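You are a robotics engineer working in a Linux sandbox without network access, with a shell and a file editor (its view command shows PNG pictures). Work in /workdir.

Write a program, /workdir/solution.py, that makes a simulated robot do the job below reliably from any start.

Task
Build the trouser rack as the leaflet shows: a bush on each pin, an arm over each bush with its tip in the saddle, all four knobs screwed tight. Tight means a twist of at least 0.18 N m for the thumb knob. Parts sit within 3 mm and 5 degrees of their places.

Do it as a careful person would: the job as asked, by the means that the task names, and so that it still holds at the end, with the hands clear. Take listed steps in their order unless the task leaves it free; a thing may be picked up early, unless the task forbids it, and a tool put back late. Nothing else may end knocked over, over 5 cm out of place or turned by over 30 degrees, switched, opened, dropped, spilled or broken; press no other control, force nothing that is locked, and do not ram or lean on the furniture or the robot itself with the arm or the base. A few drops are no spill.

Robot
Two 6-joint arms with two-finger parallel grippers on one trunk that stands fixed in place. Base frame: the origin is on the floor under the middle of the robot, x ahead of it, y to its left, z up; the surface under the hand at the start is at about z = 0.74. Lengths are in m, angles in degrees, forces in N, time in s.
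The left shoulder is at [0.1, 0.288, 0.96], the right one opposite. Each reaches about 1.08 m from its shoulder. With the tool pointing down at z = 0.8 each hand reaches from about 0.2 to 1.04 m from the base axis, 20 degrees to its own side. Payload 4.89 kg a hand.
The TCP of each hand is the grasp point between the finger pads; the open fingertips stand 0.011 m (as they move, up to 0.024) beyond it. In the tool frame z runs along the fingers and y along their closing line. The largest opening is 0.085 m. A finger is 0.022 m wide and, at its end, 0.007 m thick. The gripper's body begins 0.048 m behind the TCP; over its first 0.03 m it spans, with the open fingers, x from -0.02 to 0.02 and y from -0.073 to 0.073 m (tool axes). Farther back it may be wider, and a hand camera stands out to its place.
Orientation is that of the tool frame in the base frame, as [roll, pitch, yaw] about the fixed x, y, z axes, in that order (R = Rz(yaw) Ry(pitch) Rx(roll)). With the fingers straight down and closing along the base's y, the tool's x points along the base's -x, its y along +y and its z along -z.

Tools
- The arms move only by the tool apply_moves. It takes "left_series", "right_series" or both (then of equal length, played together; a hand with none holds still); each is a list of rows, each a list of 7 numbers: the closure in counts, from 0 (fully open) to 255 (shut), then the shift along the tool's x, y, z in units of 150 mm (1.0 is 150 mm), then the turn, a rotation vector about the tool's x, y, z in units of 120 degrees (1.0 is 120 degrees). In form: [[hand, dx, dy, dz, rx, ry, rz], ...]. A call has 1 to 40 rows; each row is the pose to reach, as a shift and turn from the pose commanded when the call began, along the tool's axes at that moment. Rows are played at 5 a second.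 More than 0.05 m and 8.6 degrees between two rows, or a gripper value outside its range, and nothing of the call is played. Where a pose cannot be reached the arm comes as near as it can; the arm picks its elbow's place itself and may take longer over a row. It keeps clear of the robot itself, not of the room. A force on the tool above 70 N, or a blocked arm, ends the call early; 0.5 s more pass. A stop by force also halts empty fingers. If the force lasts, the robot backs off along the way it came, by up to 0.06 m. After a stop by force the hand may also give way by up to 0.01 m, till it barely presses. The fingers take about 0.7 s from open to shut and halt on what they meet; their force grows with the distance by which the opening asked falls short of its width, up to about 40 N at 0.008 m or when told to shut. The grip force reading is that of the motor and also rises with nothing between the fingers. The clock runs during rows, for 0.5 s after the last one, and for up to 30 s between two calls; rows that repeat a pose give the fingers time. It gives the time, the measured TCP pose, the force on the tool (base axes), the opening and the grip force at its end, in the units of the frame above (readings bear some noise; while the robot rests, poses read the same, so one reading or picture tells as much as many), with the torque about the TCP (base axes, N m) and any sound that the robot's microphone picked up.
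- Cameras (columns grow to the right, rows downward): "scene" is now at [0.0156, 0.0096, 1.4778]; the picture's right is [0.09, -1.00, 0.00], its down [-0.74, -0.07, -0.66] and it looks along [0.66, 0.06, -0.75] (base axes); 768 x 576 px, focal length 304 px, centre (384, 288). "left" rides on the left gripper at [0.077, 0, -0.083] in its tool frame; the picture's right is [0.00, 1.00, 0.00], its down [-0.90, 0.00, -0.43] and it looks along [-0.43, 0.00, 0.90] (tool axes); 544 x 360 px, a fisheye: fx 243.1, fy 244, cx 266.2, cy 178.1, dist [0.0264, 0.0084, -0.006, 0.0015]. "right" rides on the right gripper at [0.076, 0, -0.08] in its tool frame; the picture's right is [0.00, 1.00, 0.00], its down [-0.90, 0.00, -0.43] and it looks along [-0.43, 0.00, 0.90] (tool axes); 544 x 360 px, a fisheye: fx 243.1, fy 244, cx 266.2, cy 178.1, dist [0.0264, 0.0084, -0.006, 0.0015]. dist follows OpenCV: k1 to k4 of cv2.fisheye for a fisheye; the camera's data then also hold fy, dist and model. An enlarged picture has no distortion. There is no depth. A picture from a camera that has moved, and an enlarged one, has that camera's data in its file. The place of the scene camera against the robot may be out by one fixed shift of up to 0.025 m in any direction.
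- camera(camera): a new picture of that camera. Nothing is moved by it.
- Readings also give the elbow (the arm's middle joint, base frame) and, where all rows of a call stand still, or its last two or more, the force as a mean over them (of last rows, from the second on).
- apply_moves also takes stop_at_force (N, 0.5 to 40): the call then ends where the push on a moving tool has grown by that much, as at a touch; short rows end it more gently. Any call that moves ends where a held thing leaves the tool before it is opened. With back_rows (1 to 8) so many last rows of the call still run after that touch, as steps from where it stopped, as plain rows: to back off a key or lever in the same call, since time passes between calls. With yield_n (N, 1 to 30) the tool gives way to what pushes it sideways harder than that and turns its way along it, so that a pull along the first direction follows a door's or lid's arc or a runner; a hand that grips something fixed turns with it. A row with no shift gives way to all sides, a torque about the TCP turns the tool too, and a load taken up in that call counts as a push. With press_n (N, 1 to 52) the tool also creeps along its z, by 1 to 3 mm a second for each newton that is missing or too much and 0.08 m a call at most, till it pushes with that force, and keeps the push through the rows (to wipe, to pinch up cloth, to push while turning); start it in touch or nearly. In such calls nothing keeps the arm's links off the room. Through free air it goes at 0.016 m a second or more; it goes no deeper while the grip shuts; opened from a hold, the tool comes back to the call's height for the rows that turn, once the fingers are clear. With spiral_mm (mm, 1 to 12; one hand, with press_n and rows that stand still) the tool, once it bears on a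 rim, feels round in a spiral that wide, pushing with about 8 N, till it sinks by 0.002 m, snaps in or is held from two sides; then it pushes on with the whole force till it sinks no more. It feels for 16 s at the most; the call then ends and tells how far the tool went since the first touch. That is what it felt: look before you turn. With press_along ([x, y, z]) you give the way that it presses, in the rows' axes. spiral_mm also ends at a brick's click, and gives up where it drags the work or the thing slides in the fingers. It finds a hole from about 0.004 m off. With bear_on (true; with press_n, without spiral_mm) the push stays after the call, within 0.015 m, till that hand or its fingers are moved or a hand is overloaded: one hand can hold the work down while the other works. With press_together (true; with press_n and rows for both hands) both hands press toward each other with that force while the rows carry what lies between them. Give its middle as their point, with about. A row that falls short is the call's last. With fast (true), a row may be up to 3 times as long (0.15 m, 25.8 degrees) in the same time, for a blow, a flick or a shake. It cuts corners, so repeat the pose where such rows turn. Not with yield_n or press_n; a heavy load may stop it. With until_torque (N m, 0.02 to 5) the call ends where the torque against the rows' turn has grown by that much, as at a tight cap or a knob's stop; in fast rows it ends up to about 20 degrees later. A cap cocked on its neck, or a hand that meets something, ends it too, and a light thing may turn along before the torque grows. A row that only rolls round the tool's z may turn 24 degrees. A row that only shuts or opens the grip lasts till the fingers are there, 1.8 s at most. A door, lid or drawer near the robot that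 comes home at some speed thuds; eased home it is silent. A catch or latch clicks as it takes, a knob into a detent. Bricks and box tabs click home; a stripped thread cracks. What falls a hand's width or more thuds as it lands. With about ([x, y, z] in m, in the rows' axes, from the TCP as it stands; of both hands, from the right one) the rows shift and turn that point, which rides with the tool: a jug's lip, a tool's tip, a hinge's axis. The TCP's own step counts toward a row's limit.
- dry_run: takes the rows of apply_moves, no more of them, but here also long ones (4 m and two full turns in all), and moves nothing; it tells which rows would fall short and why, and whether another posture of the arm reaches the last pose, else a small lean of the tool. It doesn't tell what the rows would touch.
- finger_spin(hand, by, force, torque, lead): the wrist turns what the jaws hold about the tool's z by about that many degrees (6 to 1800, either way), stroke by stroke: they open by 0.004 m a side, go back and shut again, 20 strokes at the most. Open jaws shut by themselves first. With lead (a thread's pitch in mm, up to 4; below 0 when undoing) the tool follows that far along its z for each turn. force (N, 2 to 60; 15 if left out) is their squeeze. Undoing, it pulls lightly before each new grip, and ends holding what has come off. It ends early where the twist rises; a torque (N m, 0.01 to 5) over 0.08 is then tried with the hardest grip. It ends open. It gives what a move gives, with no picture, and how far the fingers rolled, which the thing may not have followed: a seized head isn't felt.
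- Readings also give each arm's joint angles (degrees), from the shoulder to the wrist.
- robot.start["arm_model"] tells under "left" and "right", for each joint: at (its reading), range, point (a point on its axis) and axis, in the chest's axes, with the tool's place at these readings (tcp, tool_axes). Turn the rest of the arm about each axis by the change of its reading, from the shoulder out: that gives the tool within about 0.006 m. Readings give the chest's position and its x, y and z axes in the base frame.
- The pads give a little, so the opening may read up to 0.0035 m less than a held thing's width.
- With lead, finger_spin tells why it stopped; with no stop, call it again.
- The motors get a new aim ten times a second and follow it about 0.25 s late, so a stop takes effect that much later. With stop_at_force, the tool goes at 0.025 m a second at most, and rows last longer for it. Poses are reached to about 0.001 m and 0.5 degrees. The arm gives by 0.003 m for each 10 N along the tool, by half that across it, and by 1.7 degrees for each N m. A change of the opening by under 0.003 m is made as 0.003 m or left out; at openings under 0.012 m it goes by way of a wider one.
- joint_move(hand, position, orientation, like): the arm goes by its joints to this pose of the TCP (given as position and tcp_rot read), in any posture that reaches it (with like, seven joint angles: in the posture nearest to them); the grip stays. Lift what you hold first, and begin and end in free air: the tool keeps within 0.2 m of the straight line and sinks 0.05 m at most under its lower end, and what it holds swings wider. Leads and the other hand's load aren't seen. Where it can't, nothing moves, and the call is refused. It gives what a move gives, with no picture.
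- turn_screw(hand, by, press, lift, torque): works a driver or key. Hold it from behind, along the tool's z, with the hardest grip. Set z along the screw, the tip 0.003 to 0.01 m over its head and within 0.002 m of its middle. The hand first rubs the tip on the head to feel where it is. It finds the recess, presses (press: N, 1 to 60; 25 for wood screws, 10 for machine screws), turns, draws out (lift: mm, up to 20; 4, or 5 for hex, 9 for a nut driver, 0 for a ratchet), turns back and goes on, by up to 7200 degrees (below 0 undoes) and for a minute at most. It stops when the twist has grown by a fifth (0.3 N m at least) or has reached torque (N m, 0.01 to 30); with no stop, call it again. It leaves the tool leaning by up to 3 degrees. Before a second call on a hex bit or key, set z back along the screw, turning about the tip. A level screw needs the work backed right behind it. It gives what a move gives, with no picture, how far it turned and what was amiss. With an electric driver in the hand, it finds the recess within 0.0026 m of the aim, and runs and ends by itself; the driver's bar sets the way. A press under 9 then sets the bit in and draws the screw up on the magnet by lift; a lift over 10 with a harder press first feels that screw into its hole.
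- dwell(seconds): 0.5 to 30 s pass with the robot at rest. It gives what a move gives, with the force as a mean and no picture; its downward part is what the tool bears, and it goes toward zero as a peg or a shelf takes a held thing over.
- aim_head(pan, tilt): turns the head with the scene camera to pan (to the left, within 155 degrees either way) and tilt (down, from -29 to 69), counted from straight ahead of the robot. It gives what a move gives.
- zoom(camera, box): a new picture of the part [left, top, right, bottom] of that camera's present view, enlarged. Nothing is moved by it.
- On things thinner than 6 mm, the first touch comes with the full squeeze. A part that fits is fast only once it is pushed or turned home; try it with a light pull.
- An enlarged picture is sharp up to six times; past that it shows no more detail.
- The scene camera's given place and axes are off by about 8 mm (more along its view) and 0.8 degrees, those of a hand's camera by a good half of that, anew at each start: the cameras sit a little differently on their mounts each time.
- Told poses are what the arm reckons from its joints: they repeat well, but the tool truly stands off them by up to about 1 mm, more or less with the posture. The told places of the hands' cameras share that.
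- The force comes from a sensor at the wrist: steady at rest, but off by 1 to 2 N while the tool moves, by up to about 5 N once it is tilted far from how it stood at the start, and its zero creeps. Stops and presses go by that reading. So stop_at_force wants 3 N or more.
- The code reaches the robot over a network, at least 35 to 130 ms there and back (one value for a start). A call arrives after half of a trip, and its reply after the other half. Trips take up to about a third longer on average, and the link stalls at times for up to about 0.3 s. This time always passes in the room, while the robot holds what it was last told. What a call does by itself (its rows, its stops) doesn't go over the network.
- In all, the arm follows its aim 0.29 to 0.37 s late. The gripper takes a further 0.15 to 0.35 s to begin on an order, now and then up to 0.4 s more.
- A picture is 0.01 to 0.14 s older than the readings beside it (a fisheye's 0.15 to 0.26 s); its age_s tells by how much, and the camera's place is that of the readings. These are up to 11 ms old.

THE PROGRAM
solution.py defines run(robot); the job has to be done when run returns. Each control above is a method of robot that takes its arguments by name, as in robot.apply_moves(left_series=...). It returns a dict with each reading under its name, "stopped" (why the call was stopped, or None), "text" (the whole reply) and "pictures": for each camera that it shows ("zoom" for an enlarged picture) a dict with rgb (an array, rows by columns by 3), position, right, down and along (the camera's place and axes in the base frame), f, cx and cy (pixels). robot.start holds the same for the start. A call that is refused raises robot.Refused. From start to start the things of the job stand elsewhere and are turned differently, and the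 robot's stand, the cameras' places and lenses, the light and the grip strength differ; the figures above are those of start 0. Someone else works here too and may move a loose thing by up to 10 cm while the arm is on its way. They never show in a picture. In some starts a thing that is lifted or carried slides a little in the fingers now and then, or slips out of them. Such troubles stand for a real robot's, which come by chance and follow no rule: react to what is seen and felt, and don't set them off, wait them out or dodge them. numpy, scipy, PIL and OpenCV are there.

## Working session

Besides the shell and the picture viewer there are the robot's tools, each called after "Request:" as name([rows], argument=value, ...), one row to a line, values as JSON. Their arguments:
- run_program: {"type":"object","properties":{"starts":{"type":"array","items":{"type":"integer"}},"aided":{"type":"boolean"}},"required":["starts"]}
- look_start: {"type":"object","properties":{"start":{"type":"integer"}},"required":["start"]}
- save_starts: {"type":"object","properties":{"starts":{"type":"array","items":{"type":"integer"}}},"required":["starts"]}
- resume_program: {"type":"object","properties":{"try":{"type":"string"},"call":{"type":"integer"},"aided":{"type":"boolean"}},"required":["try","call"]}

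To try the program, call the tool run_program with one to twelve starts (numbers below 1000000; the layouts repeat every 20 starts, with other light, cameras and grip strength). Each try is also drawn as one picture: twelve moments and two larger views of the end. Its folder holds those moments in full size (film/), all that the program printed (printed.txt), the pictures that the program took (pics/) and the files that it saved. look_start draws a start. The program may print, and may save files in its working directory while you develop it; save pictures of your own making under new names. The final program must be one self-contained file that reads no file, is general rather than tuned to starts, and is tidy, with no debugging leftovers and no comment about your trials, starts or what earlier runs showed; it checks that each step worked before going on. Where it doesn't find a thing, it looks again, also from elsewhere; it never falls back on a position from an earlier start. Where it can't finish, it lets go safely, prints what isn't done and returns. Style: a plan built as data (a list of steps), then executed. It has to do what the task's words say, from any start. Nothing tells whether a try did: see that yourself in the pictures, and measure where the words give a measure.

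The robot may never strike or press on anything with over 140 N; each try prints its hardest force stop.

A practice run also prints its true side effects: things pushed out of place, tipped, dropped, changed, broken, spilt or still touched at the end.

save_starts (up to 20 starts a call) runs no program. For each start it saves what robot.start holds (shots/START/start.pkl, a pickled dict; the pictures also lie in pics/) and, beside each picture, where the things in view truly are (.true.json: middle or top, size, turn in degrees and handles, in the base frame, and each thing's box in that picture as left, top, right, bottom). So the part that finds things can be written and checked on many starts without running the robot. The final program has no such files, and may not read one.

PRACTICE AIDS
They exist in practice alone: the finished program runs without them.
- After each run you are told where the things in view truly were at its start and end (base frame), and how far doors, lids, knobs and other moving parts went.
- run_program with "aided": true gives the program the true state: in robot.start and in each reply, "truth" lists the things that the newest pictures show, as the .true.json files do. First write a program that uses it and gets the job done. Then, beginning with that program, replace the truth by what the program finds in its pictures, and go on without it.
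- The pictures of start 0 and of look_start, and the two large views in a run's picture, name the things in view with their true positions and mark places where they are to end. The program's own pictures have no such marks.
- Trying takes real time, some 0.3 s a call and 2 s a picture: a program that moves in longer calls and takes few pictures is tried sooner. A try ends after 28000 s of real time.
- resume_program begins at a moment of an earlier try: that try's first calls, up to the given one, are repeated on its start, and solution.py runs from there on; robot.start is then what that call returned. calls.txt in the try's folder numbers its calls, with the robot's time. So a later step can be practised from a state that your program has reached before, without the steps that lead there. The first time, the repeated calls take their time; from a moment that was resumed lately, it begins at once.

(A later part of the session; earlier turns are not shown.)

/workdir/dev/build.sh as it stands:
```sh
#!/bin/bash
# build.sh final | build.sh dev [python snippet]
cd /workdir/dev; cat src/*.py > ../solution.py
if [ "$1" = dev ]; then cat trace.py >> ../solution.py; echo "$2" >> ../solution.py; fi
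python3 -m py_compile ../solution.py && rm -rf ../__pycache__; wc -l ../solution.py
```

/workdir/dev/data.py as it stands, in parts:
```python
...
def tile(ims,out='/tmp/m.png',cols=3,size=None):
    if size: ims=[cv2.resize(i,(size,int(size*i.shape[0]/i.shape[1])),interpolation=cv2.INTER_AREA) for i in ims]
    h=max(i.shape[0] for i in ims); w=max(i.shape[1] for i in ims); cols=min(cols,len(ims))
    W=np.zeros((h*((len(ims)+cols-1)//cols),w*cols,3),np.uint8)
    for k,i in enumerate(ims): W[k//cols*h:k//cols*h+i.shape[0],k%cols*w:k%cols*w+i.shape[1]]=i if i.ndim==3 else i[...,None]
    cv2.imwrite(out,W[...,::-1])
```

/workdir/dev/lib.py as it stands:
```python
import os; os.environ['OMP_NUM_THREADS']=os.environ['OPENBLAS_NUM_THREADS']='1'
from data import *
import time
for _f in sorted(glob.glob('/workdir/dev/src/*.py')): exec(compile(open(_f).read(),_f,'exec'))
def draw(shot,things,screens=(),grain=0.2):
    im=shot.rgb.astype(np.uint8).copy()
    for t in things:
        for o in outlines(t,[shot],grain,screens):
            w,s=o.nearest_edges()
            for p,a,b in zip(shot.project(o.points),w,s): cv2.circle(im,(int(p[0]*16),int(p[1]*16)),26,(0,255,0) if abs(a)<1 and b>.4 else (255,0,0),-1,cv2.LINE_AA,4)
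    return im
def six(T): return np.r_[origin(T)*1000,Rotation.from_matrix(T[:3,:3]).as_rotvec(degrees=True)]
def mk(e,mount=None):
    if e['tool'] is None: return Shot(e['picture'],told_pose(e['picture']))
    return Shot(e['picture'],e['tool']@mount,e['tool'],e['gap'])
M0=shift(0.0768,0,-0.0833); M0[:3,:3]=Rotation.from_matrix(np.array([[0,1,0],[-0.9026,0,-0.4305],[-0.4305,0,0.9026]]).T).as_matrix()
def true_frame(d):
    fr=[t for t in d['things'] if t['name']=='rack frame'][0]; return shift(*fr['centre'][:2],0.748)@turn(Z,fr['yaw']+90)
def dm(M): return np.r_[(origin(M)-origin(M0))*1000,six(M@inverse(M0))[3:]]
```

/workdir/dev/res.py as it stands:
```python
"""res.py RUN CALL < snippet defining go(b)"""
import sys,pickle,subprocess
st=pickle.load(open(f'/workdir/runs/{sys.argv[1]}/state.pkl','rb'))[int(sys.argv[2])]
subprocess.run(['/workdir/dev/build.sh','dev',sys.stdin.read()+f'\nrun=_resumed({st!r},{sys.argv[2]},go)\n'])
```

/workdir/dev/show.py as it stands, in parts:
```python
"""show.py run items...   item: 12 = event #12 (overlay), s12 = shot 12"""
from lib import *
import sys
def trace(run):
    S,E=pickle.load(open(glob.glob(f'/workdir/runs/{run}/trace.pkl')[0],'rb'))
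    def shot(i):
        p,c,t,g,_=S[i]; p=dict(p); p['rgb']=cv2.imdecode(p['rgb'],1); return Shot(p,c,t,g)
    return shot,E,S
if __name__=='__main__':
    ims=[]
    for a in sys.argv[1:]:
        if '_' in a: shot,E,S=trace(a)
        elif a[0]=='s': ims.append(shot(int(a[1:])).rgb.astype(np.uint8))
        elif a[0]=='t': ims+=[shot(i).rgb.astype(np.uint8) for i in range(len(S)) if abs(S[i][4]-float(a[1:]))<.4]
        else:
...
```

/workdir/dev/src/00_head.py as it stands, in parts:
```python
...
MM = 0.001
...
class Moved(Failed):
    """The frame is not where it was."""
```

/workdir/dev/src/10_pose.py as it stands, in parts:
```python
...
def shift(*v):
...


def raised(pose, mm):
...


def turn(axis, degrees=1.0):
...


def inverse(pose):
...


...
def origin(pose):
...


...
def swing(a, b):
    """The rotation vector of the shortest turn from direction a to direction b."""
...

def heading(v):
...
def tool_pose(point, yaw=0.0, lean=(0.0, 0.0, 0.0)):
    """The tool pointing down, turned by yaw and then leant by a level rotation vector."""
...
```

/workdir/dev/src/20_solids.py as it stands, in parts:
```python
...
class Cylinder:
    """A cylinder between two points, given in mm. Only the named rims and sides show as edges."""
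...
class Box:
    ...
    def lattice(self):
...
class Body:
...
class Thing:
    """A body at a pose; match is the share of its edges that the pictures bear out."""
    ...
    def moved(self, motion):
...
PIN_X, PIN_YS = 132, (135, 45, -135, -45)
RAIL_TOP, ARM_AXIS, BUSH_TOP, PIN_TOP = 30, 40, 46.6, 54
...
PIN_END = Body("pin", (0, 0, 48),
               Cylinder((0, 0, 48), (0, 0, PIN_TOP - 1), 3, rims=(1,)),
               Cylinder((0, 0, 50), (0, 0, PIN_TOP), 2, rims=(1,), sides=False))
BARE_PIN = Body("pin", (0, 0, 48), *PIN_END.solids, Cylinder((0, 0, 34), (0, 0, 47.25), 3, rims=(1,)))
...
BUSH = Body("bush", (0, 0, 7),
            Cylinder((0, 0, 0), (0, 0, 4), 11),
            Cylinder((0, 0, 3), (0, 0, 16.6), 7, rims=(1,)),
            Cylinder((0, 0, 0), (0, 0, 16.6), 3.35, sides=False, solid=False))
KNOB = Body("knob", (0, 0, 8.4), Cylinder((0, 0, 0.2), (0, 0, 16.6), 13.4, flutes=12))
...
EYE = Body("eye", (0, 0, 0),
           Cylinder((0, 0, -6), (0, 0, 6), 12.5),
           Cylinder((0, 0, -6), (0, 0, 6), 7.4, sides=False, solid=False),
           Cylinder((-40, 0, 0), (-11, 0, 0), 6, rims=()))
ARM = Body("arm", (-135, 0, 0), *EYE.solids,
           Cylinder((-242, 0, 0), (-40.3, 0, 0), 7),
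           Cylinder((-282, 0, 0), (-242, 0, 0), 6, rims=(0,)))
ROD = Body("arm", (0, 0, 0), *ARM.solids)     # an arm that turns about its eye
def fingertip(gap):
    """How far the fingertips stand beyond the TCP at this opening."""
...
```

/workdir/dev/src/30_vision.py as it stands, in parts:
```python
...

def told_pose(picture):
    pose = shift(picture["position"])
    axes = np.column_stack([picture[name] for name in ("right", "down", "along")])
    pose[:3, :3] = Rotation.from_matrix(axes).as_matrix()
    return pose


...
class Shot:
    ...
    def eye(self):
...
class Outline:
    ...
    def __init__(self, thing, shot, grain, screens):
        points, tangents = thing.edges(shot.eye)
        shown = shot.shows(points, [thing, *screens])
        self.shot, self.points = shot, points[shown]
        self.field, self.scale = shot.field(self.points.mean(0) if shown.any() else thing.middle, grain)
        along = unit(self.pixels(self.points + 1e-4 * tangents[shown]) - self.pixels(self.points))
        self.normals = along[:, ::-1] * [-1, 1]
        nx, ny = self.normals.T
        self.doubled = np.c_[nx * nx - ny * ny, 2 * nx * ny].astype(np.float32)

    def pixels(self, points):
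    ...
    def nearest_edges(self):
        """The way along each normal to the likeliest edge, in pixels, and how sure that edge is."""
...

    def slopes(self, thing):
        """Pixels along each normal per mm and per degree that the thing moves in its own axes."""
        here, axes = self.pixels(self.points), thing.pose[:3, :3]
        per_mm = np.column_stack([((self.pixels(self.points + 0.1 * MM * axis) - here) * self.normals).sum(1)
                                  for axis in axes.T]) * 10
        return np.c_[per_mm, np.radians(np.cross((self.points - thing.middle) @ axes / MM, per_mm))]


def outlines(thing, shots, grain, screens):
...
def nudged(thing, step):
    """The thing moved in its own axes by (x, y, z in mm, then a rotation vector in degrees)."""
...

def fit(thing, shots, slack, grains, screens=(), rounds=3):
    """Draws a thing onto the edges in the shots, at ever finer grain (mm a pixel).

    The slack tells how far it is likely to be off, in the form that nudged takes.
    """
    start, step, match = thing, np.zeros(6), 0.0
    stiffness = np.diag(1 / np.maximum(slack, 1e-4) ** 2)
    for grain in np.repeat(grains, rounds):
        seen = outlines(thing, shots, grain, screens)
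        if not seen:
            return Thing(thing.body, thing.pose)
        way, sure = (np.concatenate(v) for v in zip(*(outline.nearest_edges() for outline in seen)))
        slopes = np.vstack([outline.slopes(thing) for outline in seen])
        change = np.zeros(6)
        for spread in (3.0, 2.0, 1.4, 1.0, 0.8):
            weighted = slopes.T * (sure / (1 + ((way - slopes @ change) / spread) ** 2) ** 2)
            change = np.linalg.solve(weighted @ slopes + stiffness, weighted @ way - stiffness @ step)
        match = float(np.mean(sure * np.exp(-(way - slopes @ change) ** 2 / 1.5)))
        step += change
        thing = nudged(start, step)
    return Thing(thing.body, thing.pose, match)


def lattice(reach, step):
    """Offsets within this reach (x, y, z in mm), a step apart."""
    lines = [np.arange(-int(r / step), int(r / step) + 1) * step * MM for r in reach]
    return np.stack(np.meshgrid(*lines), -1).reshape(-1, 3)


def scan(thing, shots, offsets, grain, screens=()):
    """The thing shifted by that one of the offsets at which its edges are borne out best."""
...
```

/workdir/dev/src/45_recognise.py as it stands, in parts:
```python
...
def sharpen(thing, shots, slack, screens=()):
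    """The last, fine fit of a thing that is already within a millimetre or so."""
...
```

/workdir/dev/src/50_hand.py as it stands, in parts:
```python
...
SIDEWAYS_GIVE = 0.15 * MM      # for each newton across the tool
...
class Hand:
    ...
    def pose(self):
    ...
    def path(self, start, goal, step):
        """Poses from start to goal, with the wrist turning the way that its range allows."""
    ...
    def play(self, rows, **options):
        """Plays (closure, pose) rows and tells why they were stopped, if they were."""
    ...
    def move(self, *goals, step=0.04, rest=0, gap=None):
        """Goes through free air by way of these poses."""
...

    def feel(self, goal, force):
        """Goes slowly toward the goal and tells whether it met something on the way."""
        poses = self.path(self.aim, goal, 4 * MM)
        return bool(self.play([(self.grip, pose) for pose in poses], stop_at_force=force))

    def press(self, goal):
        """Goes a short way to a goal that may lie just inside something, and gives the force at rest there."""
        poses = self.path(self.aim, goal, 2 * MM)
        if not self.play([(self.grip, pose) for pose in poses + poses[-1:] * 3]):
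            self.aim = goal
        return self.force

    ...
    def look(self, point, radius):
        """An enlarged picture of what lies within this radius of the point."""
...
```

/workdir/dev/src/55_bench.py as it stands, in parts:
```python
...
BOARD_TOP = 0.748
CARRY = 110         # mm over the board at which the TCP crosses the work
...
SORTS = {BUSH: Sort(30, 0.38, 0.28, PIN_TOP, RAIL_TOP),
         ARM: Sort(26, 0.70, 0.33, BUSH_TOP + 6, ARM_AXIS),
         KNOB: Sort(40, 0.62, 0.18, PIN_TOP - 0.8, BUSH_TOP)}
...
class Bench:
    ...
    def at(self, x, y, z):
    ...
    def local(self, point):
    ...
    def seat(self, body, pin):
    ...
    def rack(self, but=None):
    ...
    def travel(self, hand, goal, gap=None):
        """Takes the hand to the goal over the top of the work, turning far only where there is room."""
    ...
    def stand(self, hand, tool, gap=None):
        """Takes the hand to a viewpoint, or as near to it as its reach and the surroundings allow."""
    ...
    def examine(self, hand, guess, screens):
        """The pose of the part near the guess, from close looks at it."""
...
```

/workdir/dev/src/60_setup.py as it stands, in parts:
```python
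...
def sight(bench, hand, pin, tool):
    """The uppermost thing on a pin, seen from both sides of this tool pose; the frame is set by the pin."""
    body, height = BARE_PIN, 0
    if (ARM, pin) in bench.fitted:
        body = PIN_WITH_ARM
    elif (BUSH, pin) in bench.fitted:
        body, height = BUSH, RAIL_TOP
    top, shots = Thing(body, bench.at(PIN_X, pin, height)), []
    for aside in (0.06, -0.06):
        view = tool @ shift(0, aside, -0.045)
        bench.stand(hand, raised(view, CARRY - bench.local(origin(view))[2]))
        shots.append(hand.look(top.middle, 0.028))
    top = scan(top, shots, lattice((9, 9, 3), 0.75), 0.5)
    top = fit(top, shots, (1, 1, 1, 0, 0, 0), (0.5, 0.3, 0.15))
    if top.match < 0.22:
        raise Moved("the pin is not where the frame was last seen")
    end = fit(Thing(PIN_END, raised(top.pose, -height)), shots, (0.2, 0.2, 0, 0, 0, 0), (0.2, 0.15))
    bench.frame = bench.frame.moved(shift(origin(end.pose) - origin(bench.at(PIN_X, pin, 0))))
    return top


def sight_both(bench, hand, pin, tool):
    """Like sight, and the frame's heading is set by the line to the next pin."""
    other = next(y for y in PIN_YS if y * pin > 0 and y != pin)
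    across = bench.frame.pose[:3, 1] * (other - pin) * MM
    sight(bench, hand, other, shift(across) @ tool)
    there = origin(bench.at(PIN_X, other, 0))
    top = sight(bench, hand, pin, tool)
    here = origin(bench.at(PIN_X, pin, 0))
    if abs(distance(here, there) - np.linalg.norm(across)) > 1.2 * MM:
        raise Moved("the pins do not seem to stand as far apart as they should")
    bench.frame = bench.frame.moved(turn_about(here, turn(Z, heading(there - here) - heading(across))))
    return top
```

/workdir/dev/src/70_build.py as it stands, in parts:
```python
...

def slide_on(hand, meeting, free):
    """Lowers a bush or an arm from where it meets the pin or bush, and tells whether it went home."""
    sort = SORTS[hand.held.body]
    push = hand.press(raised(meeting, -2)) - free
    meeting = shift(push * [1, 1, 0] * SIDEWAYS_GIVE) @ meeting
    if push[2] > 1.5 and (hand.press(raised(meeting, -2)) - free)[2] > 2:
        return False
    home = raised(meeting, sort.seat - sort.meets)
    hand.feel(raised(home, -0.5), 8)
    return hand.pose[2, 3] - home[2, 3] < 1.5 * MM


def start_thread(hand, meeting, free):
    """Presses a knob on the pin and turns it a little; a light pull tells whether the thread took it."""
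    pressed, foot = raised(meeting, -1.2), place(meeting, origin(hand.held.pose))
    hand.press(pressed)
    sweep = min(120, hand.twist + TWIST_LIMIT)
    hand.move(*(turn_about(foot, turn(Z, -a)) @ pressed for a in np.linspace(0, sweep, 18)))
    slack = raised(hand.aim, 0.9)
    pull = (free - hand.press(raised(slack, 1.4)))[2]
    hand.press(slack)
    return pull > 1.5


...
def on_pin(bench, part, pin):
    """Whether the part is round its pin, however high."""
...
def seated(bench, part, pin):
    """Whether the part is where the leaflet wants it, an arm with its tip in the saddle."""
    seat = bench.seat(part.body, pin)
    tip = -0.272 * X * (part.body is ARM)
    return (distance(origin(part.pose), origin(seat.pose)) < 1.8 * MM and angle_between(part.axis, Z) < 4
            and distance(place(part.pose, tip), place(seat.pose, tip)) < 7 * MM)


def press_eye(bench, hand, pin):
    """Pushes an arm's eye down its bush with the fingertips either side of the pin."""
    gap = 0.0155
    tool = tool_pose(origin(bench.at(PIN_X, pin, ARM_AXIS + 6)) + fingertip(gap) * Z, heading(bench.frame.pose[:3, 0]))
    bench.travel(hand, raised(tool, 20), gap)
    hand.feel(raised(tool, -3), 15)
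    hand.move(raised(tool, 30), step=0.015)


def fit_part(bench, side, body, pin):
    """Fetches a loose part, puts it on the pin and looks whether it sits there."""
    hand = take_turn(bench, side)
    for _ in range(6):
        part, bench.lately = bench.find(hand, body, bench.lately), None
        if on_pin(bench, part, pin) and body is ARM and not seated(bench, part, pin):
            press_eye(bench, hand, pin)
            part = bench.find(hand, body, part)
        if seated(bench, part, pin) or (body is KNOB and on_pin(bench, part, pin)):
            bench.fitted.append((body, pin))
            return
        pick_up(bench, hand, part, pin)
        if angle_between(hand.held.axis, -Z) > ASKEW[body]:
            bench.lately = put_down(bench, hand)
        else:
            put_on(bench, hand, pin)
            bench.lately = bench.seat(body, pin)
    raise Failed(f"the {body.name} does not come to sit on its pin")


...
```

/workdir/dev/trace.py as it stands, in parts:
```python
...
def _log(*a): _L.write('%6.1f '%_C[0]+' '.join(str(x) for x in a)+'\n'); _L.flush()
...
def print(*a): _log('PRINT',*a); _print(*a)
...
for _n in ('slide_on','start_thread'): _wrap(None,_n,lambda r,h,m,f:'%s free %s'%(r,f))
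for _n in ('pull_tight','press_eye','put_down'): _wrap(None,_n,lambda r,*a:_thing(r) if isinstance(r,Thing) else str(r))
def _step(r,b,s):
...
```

```bash
cd /workdir; cat runs/017_start3/log.txt | cut -c1-170
```

```text
 338.3 press F [-0.1  0.7 -0.7] err [-0.1  0.1  0.2]
 340.0 press F [ 0.8 -0.1 -1. ] err [ 0.1 -0.2  0. ]
 341.6 press F [0.  0.2 0.1] err [ 0.3 -0.4  0. ]
 343.1 press F [2.8 0.5 1.4] err [ 0.1 -0.4  0.7]
 349.9 examine #0 arm [130.8 134.9  50. ] tilt 2.4 hd 0.3 m 0.56 | truth d[0.  0.1 0.1] t2
 353.2 12
 355.3 press F [0.  0.3 0.2] err [ 0.44 -0.72 -0.58]
 355.3 10
 357.1 press F [-0.2  0.5 -0.1] err [ 0.24 -0.62 -0.58]
 357.1 9
 358.6 press F [0.  0.4 1.7] err [ 0.34 -0.72  0.02]
 358.6 8
 360.2 press F [-0.1  0.4  2.5] err [ 0.34 -0.72  0.92]
 360.2 7
 361.7 press F [-0.1  0.5  4.6] err [ 0.54 -0.72  1.82]
 361.7 6
 363.3 press F [0.4 0.5 6. ] err [ 0.24 -0.72  2.52]
 363.3 5
 364.9 press F [-0.5  0.5  5.7] err [ 0.44 -0.72  2.62]
 364.9 4
 366.4 press F [0.6 0.6 7.1] err [ 0.44 -1.12  2.62]
 366.4 3
 367.9 press F [-1.1 -0.6  8.9] err [ 0.74 -0.82  3.62]
 367.9 2
 369.6 press F [-0.1  0.5 10.9] err [ 0.74 -0.92  4.52]
 369.6 1
 371.1 press F [ 0.1  0.8 11.9] err [ 0.54 -0.72  5.02]
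 371.1 0
 372.6 press F [ 0.   0.8 12. ] err [ 0.44 -0.92  5.12]
 372.6 -1
 374.2 press F [-0.1 -0.6 12.4] err [ 0.44 -0.52  5.62]
 374.2 -2
 375.8 press F [-0.9  0.9 15.4] err [ 0.64 -0.82  6.62]
 375.8 -3
 377.3 press F [-0.9 -0.4 16.9] err [ 0.74 -0.62  7.22]
 382.8 examine #1 arm [130.6 134.4  45. ] tilt 1.5 hd 0.2 m 0.61 | truth d[ 0.8 -0.2  0.4] t1
```

```bash
cd /workdir/dev
python3 res.py 017_start3 219 <<'E'
def go(b):
    h=b.hands['left']
    gap = 0.0155
    tool = tool_pose(origin(b.at(PIN_X, 135, ARM_AXIS + 6)) + fingertip(gap) * Z, heading(b.frame.pose[:3, 0]))
    b.travel(h, raised(tool, 20), gap)
    for d in (6,0,-3,-5,-7,-9,-11,-12,-13,-14,-15,-16,-17):
        _log(d); f=h.press(raised(tool,d))
        if d in (0,-13): h.look(origin(b.seat(ARM,135).pose),.03)
        if f[2]>45: break
    h.move(raised(tool, 30), step=0.015)
    b.examine(h,b.seat(ARM,135),b.rack())
E
tail -8 ../runs/017_start3/calls.txt
```

```text
1434 ../solution.py
216 374.2 s apply_moves
217 375.8 s apply_moves
218 377.3 s apply_moves
219 378.6 s apply_moves
220 380.6 s apply_moves
221 380.6 s zoom
222 382.8 s apply_moves
223 382.9 s zoom
```

Request:
resume_program(try="017_start3", call=219, aided=true)

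```text
start 3: the program ran to its end; ended at 409 s after 23 calls; force stops 0; side effects: none; picture: runs/018_start3/film.png
truly, at the start (base frame, m): rack frame middle [0.525, 0.01, 0.775], turned -90.0 degrees; nylon bush middle [0.37, 0.245, 0.756], turned 110.0 degrees; trouser arm middle [0.525, 0.325, 0.762], turned -90.0 degrees; nylon bush middle [0.418, 0.262, 0.756], turned -167.0 degrees; trouser arm middle [0.525, 0.39, 0.762], turned -90.0 degrees; nylon bush middle [0.37, -0.257, 0.756], turned -39.0 degrees; trouser arm middle [0.525, -0.305, 0.762], turned -90.0 degrees; nylon bush middle [0.542, -0.419, 0.756], turned -167.0 degrees; trouser arm middle [0.525, -0.37, 0.762], turned -90.0 degrees; thumb knob middle [0.534, 0.275, 0.756], turned 126.0 degrees; thumb knob middle [0.596, 0.264, 0.756], turned -171.0 degrees; thumb knob middle [0.514, -0.234, 0.756], turned -102.0 degrees; thumb knob middle [0.619, -0.414, 0.756], turned -29.0 degrees; cream work board middle [0.525, 0.01, 0.748], turned -90.0 degrees; white lounge t-shirt middle [0.838, -0.083, 0.784], its own corners (two of the hem, then the upper outer ends) [[0.932, -0.075, 0.743], [0.828, -0.101, 0.742], [0.919, 0.046, 0.752], [0.907, -0.142, 0.741]], the middle of its top edge [0.728, -0.051, 0.745], 12% lying open; rack leaflet middle [0.885, -0.424, 0.873], turned -94.0 degrees
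truly, at the end (base frame, m): rack frame middle [0.525, 0.01, 0.775], turned -90.0 degrees; nylon bush middle [0.656, 0.145, 0.786], turned 93.0 degrees; trouser arm middle [0.521, 0.145, 0.788], turned -90.0 degrees; nylon bush middle [0.657, 0.054, 0.786], turned 178.0 degrees; trouser arm middle [0.525, 0.39, 0.762], turned -90.0 degrees; nylon bush middle [0.657, -0.125, 0.786], turned -24.0 degrees; trouser arm middle [0.525, -0.305, 0.762], turned -90.0 degrees; nylon bush middle [0.657, -0.035, 0.786], turned -137.0 degrees; trouser arm middle [0.525, -0.37, 0.762], turned -90.0 degrees; thumb knob middle [0.534, 0.275, 0.756], turned 126.0 degrees; thumb knob middle [0.596, 0.264, 0.756], turned -171.0 degrees; thumb knob middle [0.514, -0.234, 0.756], turned -102.0 degrees; thumb knob middle [0.619, -0.414, 0.756], turned -29.0 degrees; cream work board middle [0.525, 0.01, 0.748], turned -90.0 degrees; olive lounge shorts middle [0.849, 0.234, 0.77], its own corners (two of the hem, then the upper outer ends) [[0.898, 0.226, 0.741], [0.894, 0.337, 0.741], [0.778, 0.359, 0.744], [0.752, 0.218, 0.743]], the middle of its top edge [0.826, 0.316, 0.741], 19% lying open; white lounge t-shirt middle [0.838, -0.083, 0.784], its own corners (two of the hem, then the upper outer ends) [[0.932, -0.075, 0.743], [0.828, -0.101, 0.742], [0.919, 0.046, 0.752], [0.907, -0.142, 0.741]], the middle of its top edge [0.728, -0.051, 0.745], 12% lying open
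```

```bash
cd /workdir; cat runs/018_start3/log.txt | cut -c1-170; cd dev; python3 show.py 017_start3 0 s2 s5 018_start3 s0 0
```

```text
 380.1 6
 382.8 press F [ 0.1  0.5 -0.3] err [0.34 0.08 0.02]
 382.8 0
 385.0 press F [-1.3  1.2  8.7] err [ 0.84 -0.02  4.12]
 385.0 -3
 386.8 press F [-0.5  1.4 14.7] err [ 0.94 -0.22  7.02]
 386.8 -5
 388.5 press F [-0.3  1.8 16.5] err [ 1.04 -0.32  7.62]
 388.5 -7
 390.3 press F [-0.3 -0.2 17.1] err [ 1.24 -0.12  8.02]
 390.3 -9
 392.0 press F [-0.8  1.2 17.4] err [ 1.54 -0.52  8.22]
 392.0 -11
 393.7 press F [-1.5 -0.2 21.2] err [ 1.74 -0.22 10.12]
 393.7 -12
 395.3 press F [ 0.   1.6 23.1] err [ 1.74 -0.42 11.12]
 395.3 -13
 396.8 press F [-0.7  2.1 25.4] err [ 1.74 -0.62 12.02]
 396.8 -14
 398.4 press F [-1.1  0.4 27.3] err [ 1.74 -0.22 13.02]
 398.4 -15
 399.9 press F [-1.6  2.  29.6] err [ 1.84 -0.52 14.02]
 399.9 -16
 401.6 press F [-2.2  0.9 31.7] err [ 1.94 -0.22 15.02]
 401.6 -17
 403.1 press F [-2.8  2.7 33.8] err [ 1.94 -0.62 15.92]
 408.8 examine #0 arm [131.4 134.7  40.1] tilt 0.8 hd 0.2 m 0.52 | truth d[ 0.6  0.  -0.7] t0
```

```bash
cd /workdir/dev
cat > t_pair.py <<'E'
from show import *
for run in sys.argv[1:]:
    shot,E,S=trace(run)
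    for k,(n,i,j,b,P,m) in enumerate(E):
        if b=='BUSH' and n!='gauge':
            t=Thing(BUSH,P); out=[]
            for q in range(i,j):
                s=shot(q); f=sharpen(fit(t,[s],(1,1,0,0,0,0),(.5,)),[s],(1,1,0,0,0,0))
                told=told_pose(s.picture); 
                out.append('%s %s'%((f.middle-t.middle)[:2]*1000, dm(inverse(s.tool)@told)[[0,1,4,5]]))
            print(k,n,origin(P)[:2].round(2),' | '.join(out))
E
python3 t_pair.py 013_start3 013_start7 | head -30
```

```text
0 examine [0.37 0.24] [ 0.02 -0.01] [-0.1   0.01 -0.05 -0.07] | [-0.16 -0.06] [ 0.    0.21 -0.05 -0.09] | [0.31 0.16] [-0.11 -0.01 -0.   -0.07]
4 examine [0.66 0.14] [ 0.04 -0.01] [-0.29  0.13 -0.06 -0.04] | [-0.11 -0.  ] [-0.05  0.22 -0.08 -0.02] | [0.56 0.15] [ 0.2  -0.11 -0.01 -0.08]
5 examine [0.42 0.26] [-0.07 -0.02] [-0.1   0.09  0.   -0.01] | [-0.58  0.02] [-0.26  0.18 -0.03 -0.02] | [0.11 0.04] [ 0.   -0.03  0.02 -0.  ]
9 examine [0.66 0.05] [-0.07 -0.01] [-0.15  0.01  0.    0.02] | [-0.38  0.11] [-0.25  0.08 -0.01 -0.07] | [0.13 0.01] [-0.04 -0.17 -0.07 -0.03]
10 examine [ 0.37 -0.26] [0.42 0.01] [ 0.01 -0.05 -0.04 -0.  ] | [-0.01  0.  ] [-0.19  0.05 -0.04 -0.01] | [-0.48  0.39] [-0.52  0.16  0.04 -0.06]
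14 examine [ 0.66 -0.13] [0.1  0.02] [-0.11 -0.28 -0.05 -0.09] | [-0.01 -0.01] [-0.35 -0.23  0.02 -0.  ] | [-0.25  0.02] [-0.11  0.15  0.08 -0.04]
15 examine [ 0.54 -0.42] [0.33 0.05] [ 0.   -0.22 -0.06 -0.01] | [-0.   -0.01] [-0.3  -0.02 -0.04 -0.03] | [-0.37  0.14] [-0.05  0.12 -0.03 -0.05]
19 examine [ 0.66 -0.04] [ 0.05 -0.01] [-0.24 -0.04 -0.05  0.02] | [-0.07 -0.  ] [-0.25 -0.2   0.02 -0.  ] | [-0.38  0.64] [-0.05  0.09  0.   -0.02]
22 sight [0.66 0.06] [ 0.88 -0.29] [ 0.37 -0.15 -0.03 -0.09] | [-0.02 -0.01] [-0.08  0.15  0.   -0.09]
23 sight [0.66 0.15] [ 0.38 -0.09] [ 0.16  0.1  -0.07 -0.07] | [-0.21 -0.07] [ 0.06  0.06 -0.08 -0.06]
36 sight [0.66 0.06] [ 0.09 -0.01] [-0.34  0.25 -0.07 -0.03] | [-0.15 -0.03] [-0.24 -0.15 -0.08 -0.03]
39 sight [0.66 0.06] [ 0.07 -0.01] [ 0.2   0.02 -0.02 -0.03] | [-0.31 -0.09] [-0.1  -0.02 -0.06 -0.04]
42 sight [0.66 0.06] [ 0.02 -0.  ] [-0.17 -0.15 -0.01 -0.01] | [-0.59 -0.22] [ 0.11  0.25 -0.04  0.  ]
45 sight [0.66 0.06] [ 0.09 -0.01] [-0.05 -0.01 -0.02 -0.02] | [-0.26 -0.08] [-0.26  0.07 -0.02 -0.04]
48 sight [0.66 0.06] [ 0.01 -0.  ] [-0.19 -0.17 -0.06 -0.01] | [-0.77 -0.27] [-0.09 -0.05 -0.07  0.01]
0 examine [0.45 0.17] [0.02 0.01] [-0.09  0.07  0.09  0.05] | [-0.03  0.1 ] [ 0.21 -0.03  0.09  0.04] | [ 0.01 -0.1 ] [ 0.28  0.05 -0.03  0.03]
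13 examine [0.58 0.1 ] [ 0.05 -0.01] [-0.13  0.19  0.14  0.01] | [-0.11  0.12] [ 0.16 -0.31  0.14 -0.01] | [-0.01 -0.07] [ 0.05 -0.19  0.    0.05]
26 examine [0.58 0.1 ] [0.2  0.01] [ 0.05 -0.05  0.09  0.04] | [-0.25  0.07] [-0.05 -0.15  0.12  0.03] | [-0.01 -0.03] [ 0.23  0.23 -0.01 -0.01]
39 examine [0.58 0.1 ] [-0.01 -0.01] [ 0.3  -0.27  0.07  0.01] | [-0.24 -0.07] [ 0.   -0.18  0.11 -0.01] | [0.15 0.14] [ 0.48 -0.36 -0.01 -0.01]
52 examine [0.58 0.1 ] [ 0.02 -0.  ] [ 0.   -0.35  0.04  0.04] | [-0.43 -0.07] [ 0.1  -0.05  0.06  0.05] | [-0.  0.] [-0.05  0.01  0.07  0.02]
65 examine [0.58 0.1 ] [0.37 0.02] [ 0.41 -0.31  0.14 -0.01] | [-0.18  0.31] [ 0.01 -0.11  0.13  0.01] | [-0.05 -0.09] [0.02 0.17 0.02 0.02]
```

```bash
cd /workdir/dev; python3 - <<'E'
import re
s=open('src/30_vision.py').read()
a=s.index('def fit(thing'); b=s.index('def lattice(reach')
s=s[:a]+'''def fit(thing, shots, slack, grains, screens=(), rounds=3):
    """Draws a thing onto the edges in the shots, at ever finer grain (mm a pixel).

    The slack tells how far it is likely to be off, in the form that nudged takes. As no shot's pose
    is exact, each of them may show the thing shifted a little further.
    """
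    mixes = np.zeros((len(shots), 6, 6 + 3 * len(shots)))
    for k, shot in enumerate(shots):
        sightline = (thing.middle - shot.eye) @ thing.pose[:3, :3]
        mixes[k, :, :6], mixes[k, :3, 6 + 3 * k:9 + 3 * k] = np.eye(6), turn(swing(Z, sightline))[:3, :3]
    stiffness = np.diag(1 / np.maximum(np.r_[slack, SHOT_SLACK * len(shots)], 1e-4) ** 2)
    step, match = np.zeros(len(stiffness)), 0.0
    for grain in np.repeat(grains, rounds):
        seen = [(*outline.nearest_edges(), outline.slopes() @ mix) for shot, mix in zip(shots, mixes)
                for outline in outlines(nudged(thing, mix @ step), [shot], grain, screens)]
        if not seen:
            return Thing(thing.body, thing.pose)
        way, sure, slopes = (np.concatenate(v) for v in zip(*seen))
        change = np.zeros_like(step)
        for spread in (3.0, 2.0, 1.4, 1.0, 0.8):
            weighted = slopes.T * (sure / (1 + ((way - slopes @ change) / spread) ** 2) ** 2)
            change = np.linalg.solve(weighted @ slopes + stiffness, weighted @ way - stiffness @ step)
        match = float(np.mean(sure * np.exp(-(way - slopes @ change) ** 2 / 1.5)))
        step += change
    return Thing(thing.body, nudged(thing, step[:6]).pose, match)


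'''+s[b:]
s=s.replace("self.shot, self.points = shot, points[shown]","self.thing, self.shot, self.points = thing, shot, points[shown]")
s=s.replace("def slopes(self, thing):","def slopes(self):").replace("self.pixels(self.points), thing.pose[:3, :3]","self.pixels(self.points), self.thing.pose[:3, :3]").replace("(self.points - thing.middle) @ axes","(self.points - self.thing.middle) @ axes")
s=s.replace("def told_pose(picture):","SHOT_SLACK = (0.15, 0.15, 0.6)      # mm that a shot may be out by, across and along the line of sight\n\n\ndef told_pose(picture):")
open('src/30_vision.py','w').write(s)
s=open('src/20_solids.py').read()
s=s.replace("Cylinder((-242, 0, 0), (-40.3, 0, 0), 7),","Cylinder((-242, 0, 0), (-40.2, 0, 0), 6.75),")
open('src/20_solids.py','w').write(s)
E
cat > t_gauge.py <<'E'
from show import *
RING=Body('ring',(0,0,0),*EYE.solids[:2])
TOP=Body('ring',(0,0,0),Cylinder((0,0,-6),(0,0,6),12.5,rims=(1,),sides=False),Cylinder((0,0,-6),(0,0,6),7.4,rims=(1,),sides=False,solid=False))
for run in sys.argv[1:]:
    shot,E,S=trace(run)
    for k,(n,i,j,b,P,m) in enumerate(E):
        if b=='ARM' and n=='gauge':
            sh=[shot(q) for q in range(i,j)]; out=[]
            for body,ss,sl in ((ROD,sh,(3,3,3,5,2,.5)),(EYE,sh[:1],(3,3,3,5,2,.5)),(RING,sh[:1],(3,3,3,5,2,0)),(TOP,sh[:1],(3,3,3,5,2,0))):
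                f=fit(Thing(body,P),ss,sl,(.5,.3,.15)); T=inverse(sh[0].tool)@f.pose
                out.append('%s %s %.2f'%(origin(T)*1000,np.degrees(T[:2,2]).round(1),f.match))
            print(k,' | '.join(out))
E
python3 t_gauge.py 013_start3; cat t_dim.py | head -40
```

```text
21 [-54.82   0.27  13.46] [ 0.3 -0. ] 0.69 | [-56.51   0.27  14.63] [0.8 0.1] 0.66 | [-57.05   0.23  14.99] [1.  0.2] 0.57 | [-55.68   0.28  14.08] [ 0.5 -0. ] 0.79
24 [-55.06   0.32  13.61] [ 0.2 -0. ] 0.69 | [-55.81   0.29  14.15] [ 0.4 -0. ] 0.70 | [-56.02   0.29  14.29] [0.5 0. ] 0.62 | [-55.61   0.29  14.02] [ 0.3 -0. ] 0.84
25 [-54.99   0.17  11.47] [ 2.1 -0.4] 0.67 | [-56.16   0.12  12.27] [ 2.5 -0.3] 0.67 | [-56.91   0.11  12.75] [ 2.8 -0.3] 0.60 | [-55.82   0.15  12.04] [ 2.4 -0.5] 0.84
26 [-54.83   0.21   9.03] [ 4.4 -1.3] 0.69 | [-55.76   0.17   9.66] [ 4.6 -1.2] 0.71 | [-55.89   0.18   9.74] [ 4.7 -1.3] 0.65 | [-55.49   0.19   9.48] [ 4.5 -1.3] 0.88
27 [-54.57   0.17   6.41] [ 6.9 -2.7] 0.71 | [-55.31   0.12   6.9 ] [ 7.  -2.6] 0.74 | [-55.35   0.12   6.93] [ 7.  -2.6] 0.69 | [-55.43   0.13   6.97] [ 7.1 -2.6] 0.87
28 [-54.41   0.25   4.37] [ 8.9 -4.8] 0.78 | [-55.02   0.2    4.78] [ 8.9 -4.7] 0.81 | [-55.03   0.2    4.79] [ 8.9 -4.7] 0.74 | [-55.33   0.2    4.96] [ 9.1 -4.7] 0.86
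29 [-54.77   0.43   4.97] [  8.  -12.3] 0.82 | [-55.     0.42   5.12] [  8.1 -12.3] 0.84 | [-54.99   0.41   5.12] [  8.1 -12.3] 0.76 | [-55.06   0.42   5.16] [  8.2 -12.3] 0.88
30 [-54.44   0.33   4.47] [  8.1 -14.4] 0.82 | [-54.71   0.32   4.65] [  8.2 -14.4] 0.85 | [-54.7    0.32   4.65] [  8.2 -14.4] 0.79 | [-54.72   0.31   4.66] [  8.2 -14.4] 0.89
31 [-54.34   0.37   4.02] [  8.5 -15.2] 0.82 | [-54.6    0.36   4.19] [  8.5 -15.2] 0.85 | [-54.6    0.35   4.19] [  8.5 -15.2] 0.79 | [-54.64   0.34   4.22] [  8.6 -15.2] 0.89
32 [-54.32   0.47   4.26] [  8.  -15.4] 0.80 | [-54.61   0.46   4.46] [  8.1 -15.5] 0.83 | [-54.62   0.45   4.46] [  8.1 -15.4] 0.76 | [-54.61   0.44   4.46] [  8.1 -15.4] 0.87
33 [-54.32   0.3    4.16] [  7.7 -14.1] 0.81 | [-54.59   0.29   4.34] [  7.8 -14.2] 0.84 | [-54.59   0.28   4.34] [  7.8 -14.1] 0.77 | [-54.72   0.28   4.42] [  7.8 -14.1] 0.88
35 [-53.87   0.2   12.44] [ 0.2 -0.7] 0.64 | [-55.42   0.19  13.52] [ 0.5 -0.6] 0.61 | [-56.17   0.19  14.01] [ 0.8 -0.6] 0.53 | [-55.46   0.22  13.54] [ 0.5 -0.7] 0.72
38 [-54.8    0.13  13.36] [ 0.4 -1.1] 0.64 | [-56.2    0.11  14.34] [ 0.7 -0.8] 0.63 | [-56.95   0.12  14.85] [ 0.9 -0.9] 0.56 | [-56.06   0.15  14.25] [ 0.6 -1. ] 0.74
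41 [-54.64   0.12  13.49] [-0.2 -1.5] 0.66 | [-55.69   0.08  14.22] [ 0.1 -1.4] 0.65 | [-55.73   0.08  14.26] [ 0.1 -1.4] 0.58 | [-55.24   0.09  13.93] [-0.1 -1.4] 0.78
44 [-54.6    0.31  12.78] [ 0.  -2.4] 0.67 | [-55.59   0.3   13.48] [ 0.3 -2.4] 0.65 | [-55.84   0.29  13.65] [ 0.4 -2.4] 0.59 | [-55.51   0.28  13.43] [ 0.3 -2.4] 0.79
47 [-54.49   0.14  13.24] [ 0.1 -3.6] 0.69 | [-55.28   0.12  13.81] [ 0.3 -3.5] 0.68 | [-55.11   0.1   13.7 ] [ 0.2 -3.5] 0.63 | [-55.12   0.1   13.7 ] [ 0.2 -3.5] 0.81
from lib import *
MS=pickle.load(open('mounts.pkl','rb')); R={}
def C(*a,**k): return Cylinder(*a,solid=False,**k)
probes={'eye outer':lambda d:C((0,0,-6),(0,0,6),12.5+d,rims=(1,),sides=False),'eye low':lambda d:C((0,0,-6),(0,0,6),12.5+d,rims=(0,),sides=False),'bore':lambda d:C((0,0,-6),(0,0,6),7.4+d,rims=(1,),sides=False),
 'rod':lambda d:C((-39,0,0),(-15,0,0),6+d,rims=()),'sleeve':lambda d:C((-75,0,0),(-42,0,0),7+d,rims=()),'sleeve end':lambda d:C((-75,0,0),(-40.3+d,0,0),7,rims=(1,),sides=False)}
for s,d in load([1,5,7,8,13,17]):
  F=Thing(FRAME,true_frame(d))
  for side in ('left','right'):
    Ey=[e for e in d['log'] if e['tag']=='eye' and e['side']==side]
    for k in range(0,len(Ey),2):
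        t=Ey[k]['thing']; shots=[mk(x,MS[s,side]) for x in Ey[k:k+2]]
        if t['tilt']>1: continue
        a=Thing(EYE,shift(t['centre'])@turn(Z,t['yaw']+90)@shift(.1355,0,0))
        a=fit(scan(a,shots,lattice((4,4,4),1),.6),shots,(2,2,2,0,0,1),(.6,.3,.15))
        if a.match<.4: continue
        for sh in shots:
            b=fit(a,[sh],(.3,.3,0,0,0,0),(.2,.15))
            for n,p in probes.items():
                ds=np.arange(-.6,.61,.05); o0=Thing(Body('p',(0,0,0),ARM.solids[0],Box((0,0,0),(.1,.1,.1))),b.pose); sc=[]
                P,_=Thing(Body('p',(0,0,0),p(0)),b.pose).edges(sh.eye); vis=sh.shows(P,[Thing(ARM,b.pose)])
                T=Thing(Body('p',(0,0,0),p(0),Box((0,0,0),(.1,.1,.1))),b.pose); o=Outline(T,sh,.1*MM,[Thing(ARM,b.pose)])
                if len(o.points)<5: continue
                P2,_=Thing(Body('p',(0,0,0),p(.01)),b.pose).edges(sh.eye)
                sl=((o.pixels(P2[vis])-o.pixels(o.points))*o.normals).sum(1)*100; w,su=o.nearest_edges(); ok=(su>.6)&(abs(sl)>3)
                if ok.sum()>3: R.setdefault(n,[]).append(np.median((w/sl)[ok]))
for n,v in R.items(): print(n,len(v),np.percentile(v,[10,25,50,75,90]))
```

```bash
cd /workdir/dev
cat > t_sight.py <<'E'
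from show import *
ims=[]
for run in sys.argv[1:]:
    shot,E,S=trace(run)
    for k,(n,i,j,b,P,m) in enumerate(E):
        if b=='BARE_PIN' and k<30:
            sh=[shot(q) for q in range(i,j)]; P=P.copy(); z=P[2,3]; P[2,3]=.748; out=[]
            for d in ((0,0),(3.3,-2.1),(-4.4,5.2),(20,20)):
                t=Thing(BARE_PIN,shift(d[0]*MM,d[1]*MM,0)@P)
                t=scan(t,sh,lattice((9,9,.8),.75),.5); m0=t.match
                t=fit(t,sh,(1,1,.7,0,0,0),(.5,.3,.15)); out.append('%s %.2f %.2f'%((origin(t.pose)-origin(P))*1000,m0,t.match))
                if d==(0,0) and len(ims)<8: ims+=[draw(s,[t]) for s in sh]
            print(k,'%.1f %.2f'%(z*1000,m),' | '.join(out))
tile(ims,cols=4,size=400)
E
python3 t_sight.py 013_start7 013_start3
```

```text
2 744.5 0.23 [ 0.23 -0.44  1.01] 0.32 0.43 | [ 0.22 -0.45  1.02] 0.34 0.43 | [ 0.21 -0.44  1.03] 0.33 0.43 | [13.73 22.69 -0.66] 0.07 0.05
15 743.8 0.27 [-0.03 -0.15  0.87] 0.35 0.45 | [-0.02 -0.15  0.86] 0.34 0.45 | [-0.02 -0.15  0.86] 0.35 0.45 | [10.05 23.88 -0.86] 0.07 0.09
28 743.3 0.29 [ 0.03 -0.02  0.89] 0.35 0.45 | [ 0.04 -0.02  0.88] 0.36 0.45 | [ 0.03 -0.02  0.88] 0.35 0.45 | [10.52 24.42 -0.66] 0.08 0.08
2 748.4 0.42 [ 0.03 -0.07  0.48] 0.46 0.49 | [ 0.04 -0.07  0.48] 0.44 0.49 | [ 0.03 -0.07  0.48] 0.46 0.49 | [12.79 11.53 -0.87] 0.09 0.05
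7 748.5 0.50 [ 0.03 -0.01  0.51] 0.45 0.50 | [ 0.09 -0.02  0.39] 0.43 0.50 | [ 0.04 -0.01  0.5 ] 0.45 0.50 | [11.25 22.83  0.9 ] 0.08 0.04
12 747.9 0.55 [ 0.01 -0.02 -0.07] 0.54 0.57 | [ 0.02 -0.02 -0.07] 0.54 0.57 | [ 0.02 -0.02 -0.07] 0.55 0.56 | [22.94 26.2   1.04] 0.10 0.04
17 747.6 0.57 [-0.02 -0.01 -0.38] 0.56 0.57 | [ 0.03  0.01 -0.49] 0.56 0.58 | [ 0.02  0.   -0.48] 0.57 0.58 | [23.03 22.    0.82] 0.09 0.06
```

View /tmp/m.png

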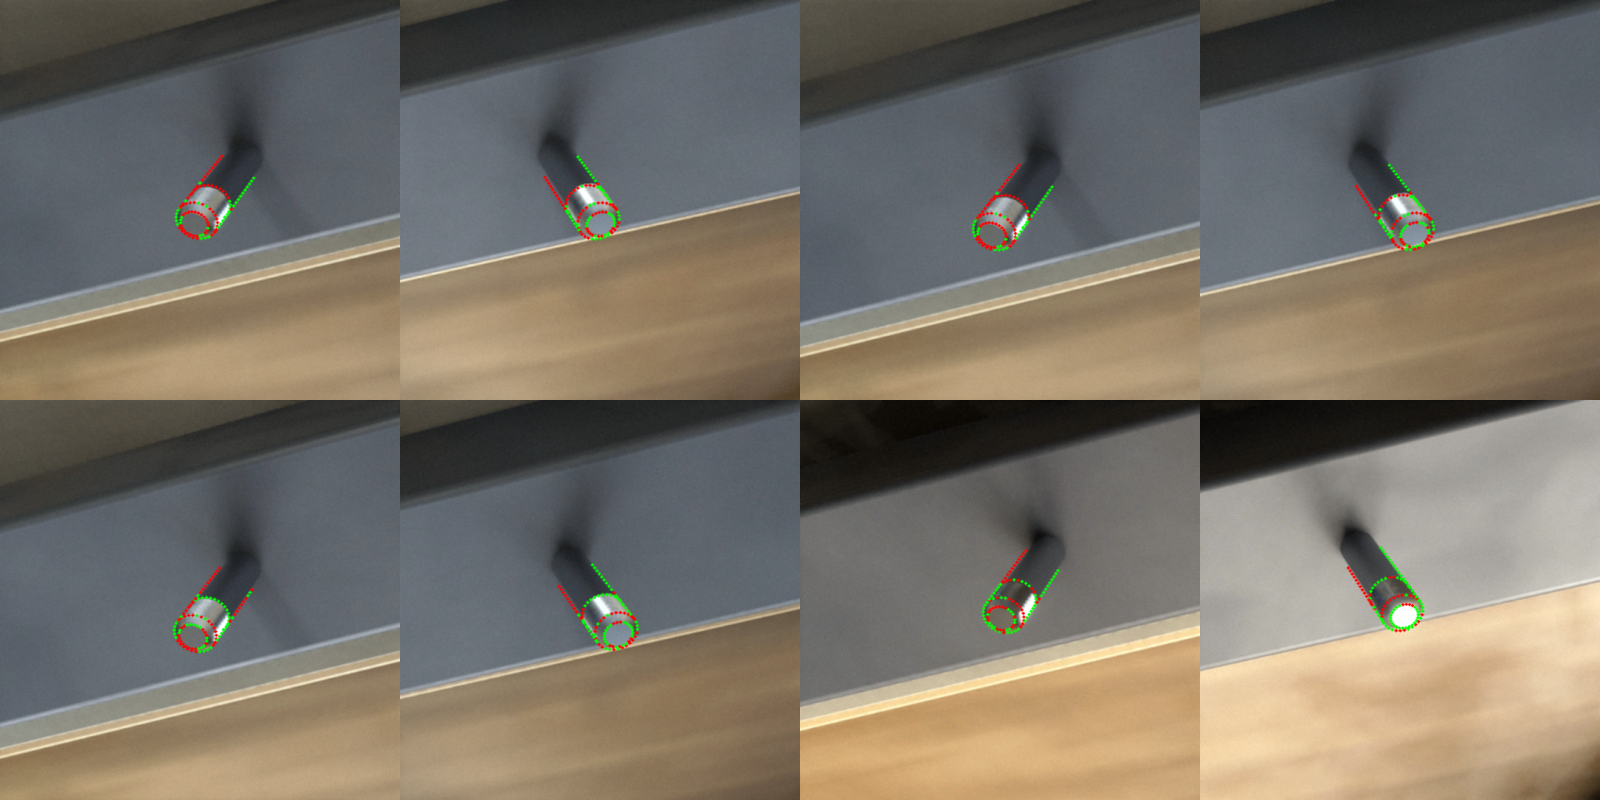

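```bash
cd /workdir/dev; cat > ed.py <<'E'
def sub(f,a,b):
    p='/workdir/dev/src/'+f; import glob; p=glob.glob(p+'*')[0]; s=open(p).read(); assert s.count(a)==1,(f,s.count(a),a); open(p,'w').write(s.replace(a,b))
def between(f,a,z,b):
    p='/workdir/dev/src/'+f; import glob; p=glob.glob(p+'*')[0]; s=open(p).read(); i=s.index(a); j=s.index(z,i) if z else len(s); open(p,'w').write(s[:i]+b+s[j:])
E
python3 - <<'E'
from ed import *
between('60','    top, shots = Thing(body, bench.at(PIN_X, pin, height)), []','def sight_both','''    foot = bench.at(PIN_X, pin, (BOARD_TOP - bench.frame.pose[2, 3]) / MM)
    top, shots = Thing(body, raised(foot, height)), []
    for aside in (0.06, -0.06):
        view = tool @ shift(0, aside, -0.045)
        bench.stand(hand, raised(view, CARRY - bench.local(origin(view))[2]))
        shots.append(hand.look(top.middle, 0.028))
    top = scan(top, shots, lattice((9, 9, 1), 0.75), 0.5)
    top = fit(top, shots, (1, 1, 0.7, 0, 0, 0), (0.5, 0.3, 0.15))
    if top.match < 0.25:
        raise Moved("the pin is not where the frame was last seen")
    end = fit(Thing(PIN_END, raised(top.pose, -height)), shots, (0.2, 0.2, 0, 0, 0, 0), (0.2, 0.15))
    bench.frame = bench.frame.moved(shift(origin(end.pose) - origin(bench.at(PIN_X, pin, 0))))
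    return top


''')
between('50','    def feel(','    def press(','''    def feel(self, goal, force, step=4 * MM):
        """Goes slowly toward the goal and tells whether it met something on the way."""
        poses = self.path(self.aim, goal, step)
        return bool(self.play([(self.grip, pose) for pose in poses], stop_at_force=force))

''')
between('70','def slide_on(','def start_thread','''def slide_on(hand, meeting, free):
    """Lowers a bush or an arm from where it meets the pin or bush, and tells whether it went over it."""
    sort = SORTS[hand.held.body]
    for _ in range(2):
        push = hand.press(raised(meeting, -2.5)) - free
        meeting = shift(push * [1, 1, 0] * SIDEWAYS_GIVE) @ meeting
        if push[2] < 1.6:
            hand.feel(raised(meeting, sort.seat - sort.meets), 5, step=1.5 * MM)
            return True
    return False


''')
between('70','def press_eye(','def fit_part','''def press_home(bench, hand, part):
    """Pushes a tight bush by its flange, or an arm by its eye, with a fingertip on either side of the pin."""
    gap, face = 0.017, RAIL_TOP + 4 if part.body is BUSH else ARM_AXIS + 6
    x, y, z = bench.local(origin(part.pose))
    home = tool_pose(origin(bench.at(x, y, face)) + fingertip(gap) * Z, heading(bench.frame.pose[:3, 0]))
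    bench.travel(hand, raised(home, 30), gap)
    hand.feel(home, 10)
    for depth in (5, 11, 16, 20, 23):       # the robot's arm is the spring
        push = hand.press(raised(home, -depth))[2]
        if push > 45 or (push > 18 and hand.pose[2, 3] < home[2, 3] + 0.5 * MM):
            break
    hand.move(raised(home, 30), step=0.008)


''')
sub('70','''        if on_pin(bench, part, pin) and body is ARM and not seated(bench, part, pin):
            press_eye(bench, hand, pin)
''','''        proud = bench.local(origin(part.pose))[2] - SORTS[body].seat
        if body is not KNOB and on_pin(bench, part, pin) and proud > 1:
            press_home(bench, hand, part)
''')
sub('70','< 1.8 * MM and','< 2.2 * MM and')
E
sed -i "s/'press_eye'/'press_home'/" trace.py; ./build.sh dev
```

```text
1435 ../solution.py
```

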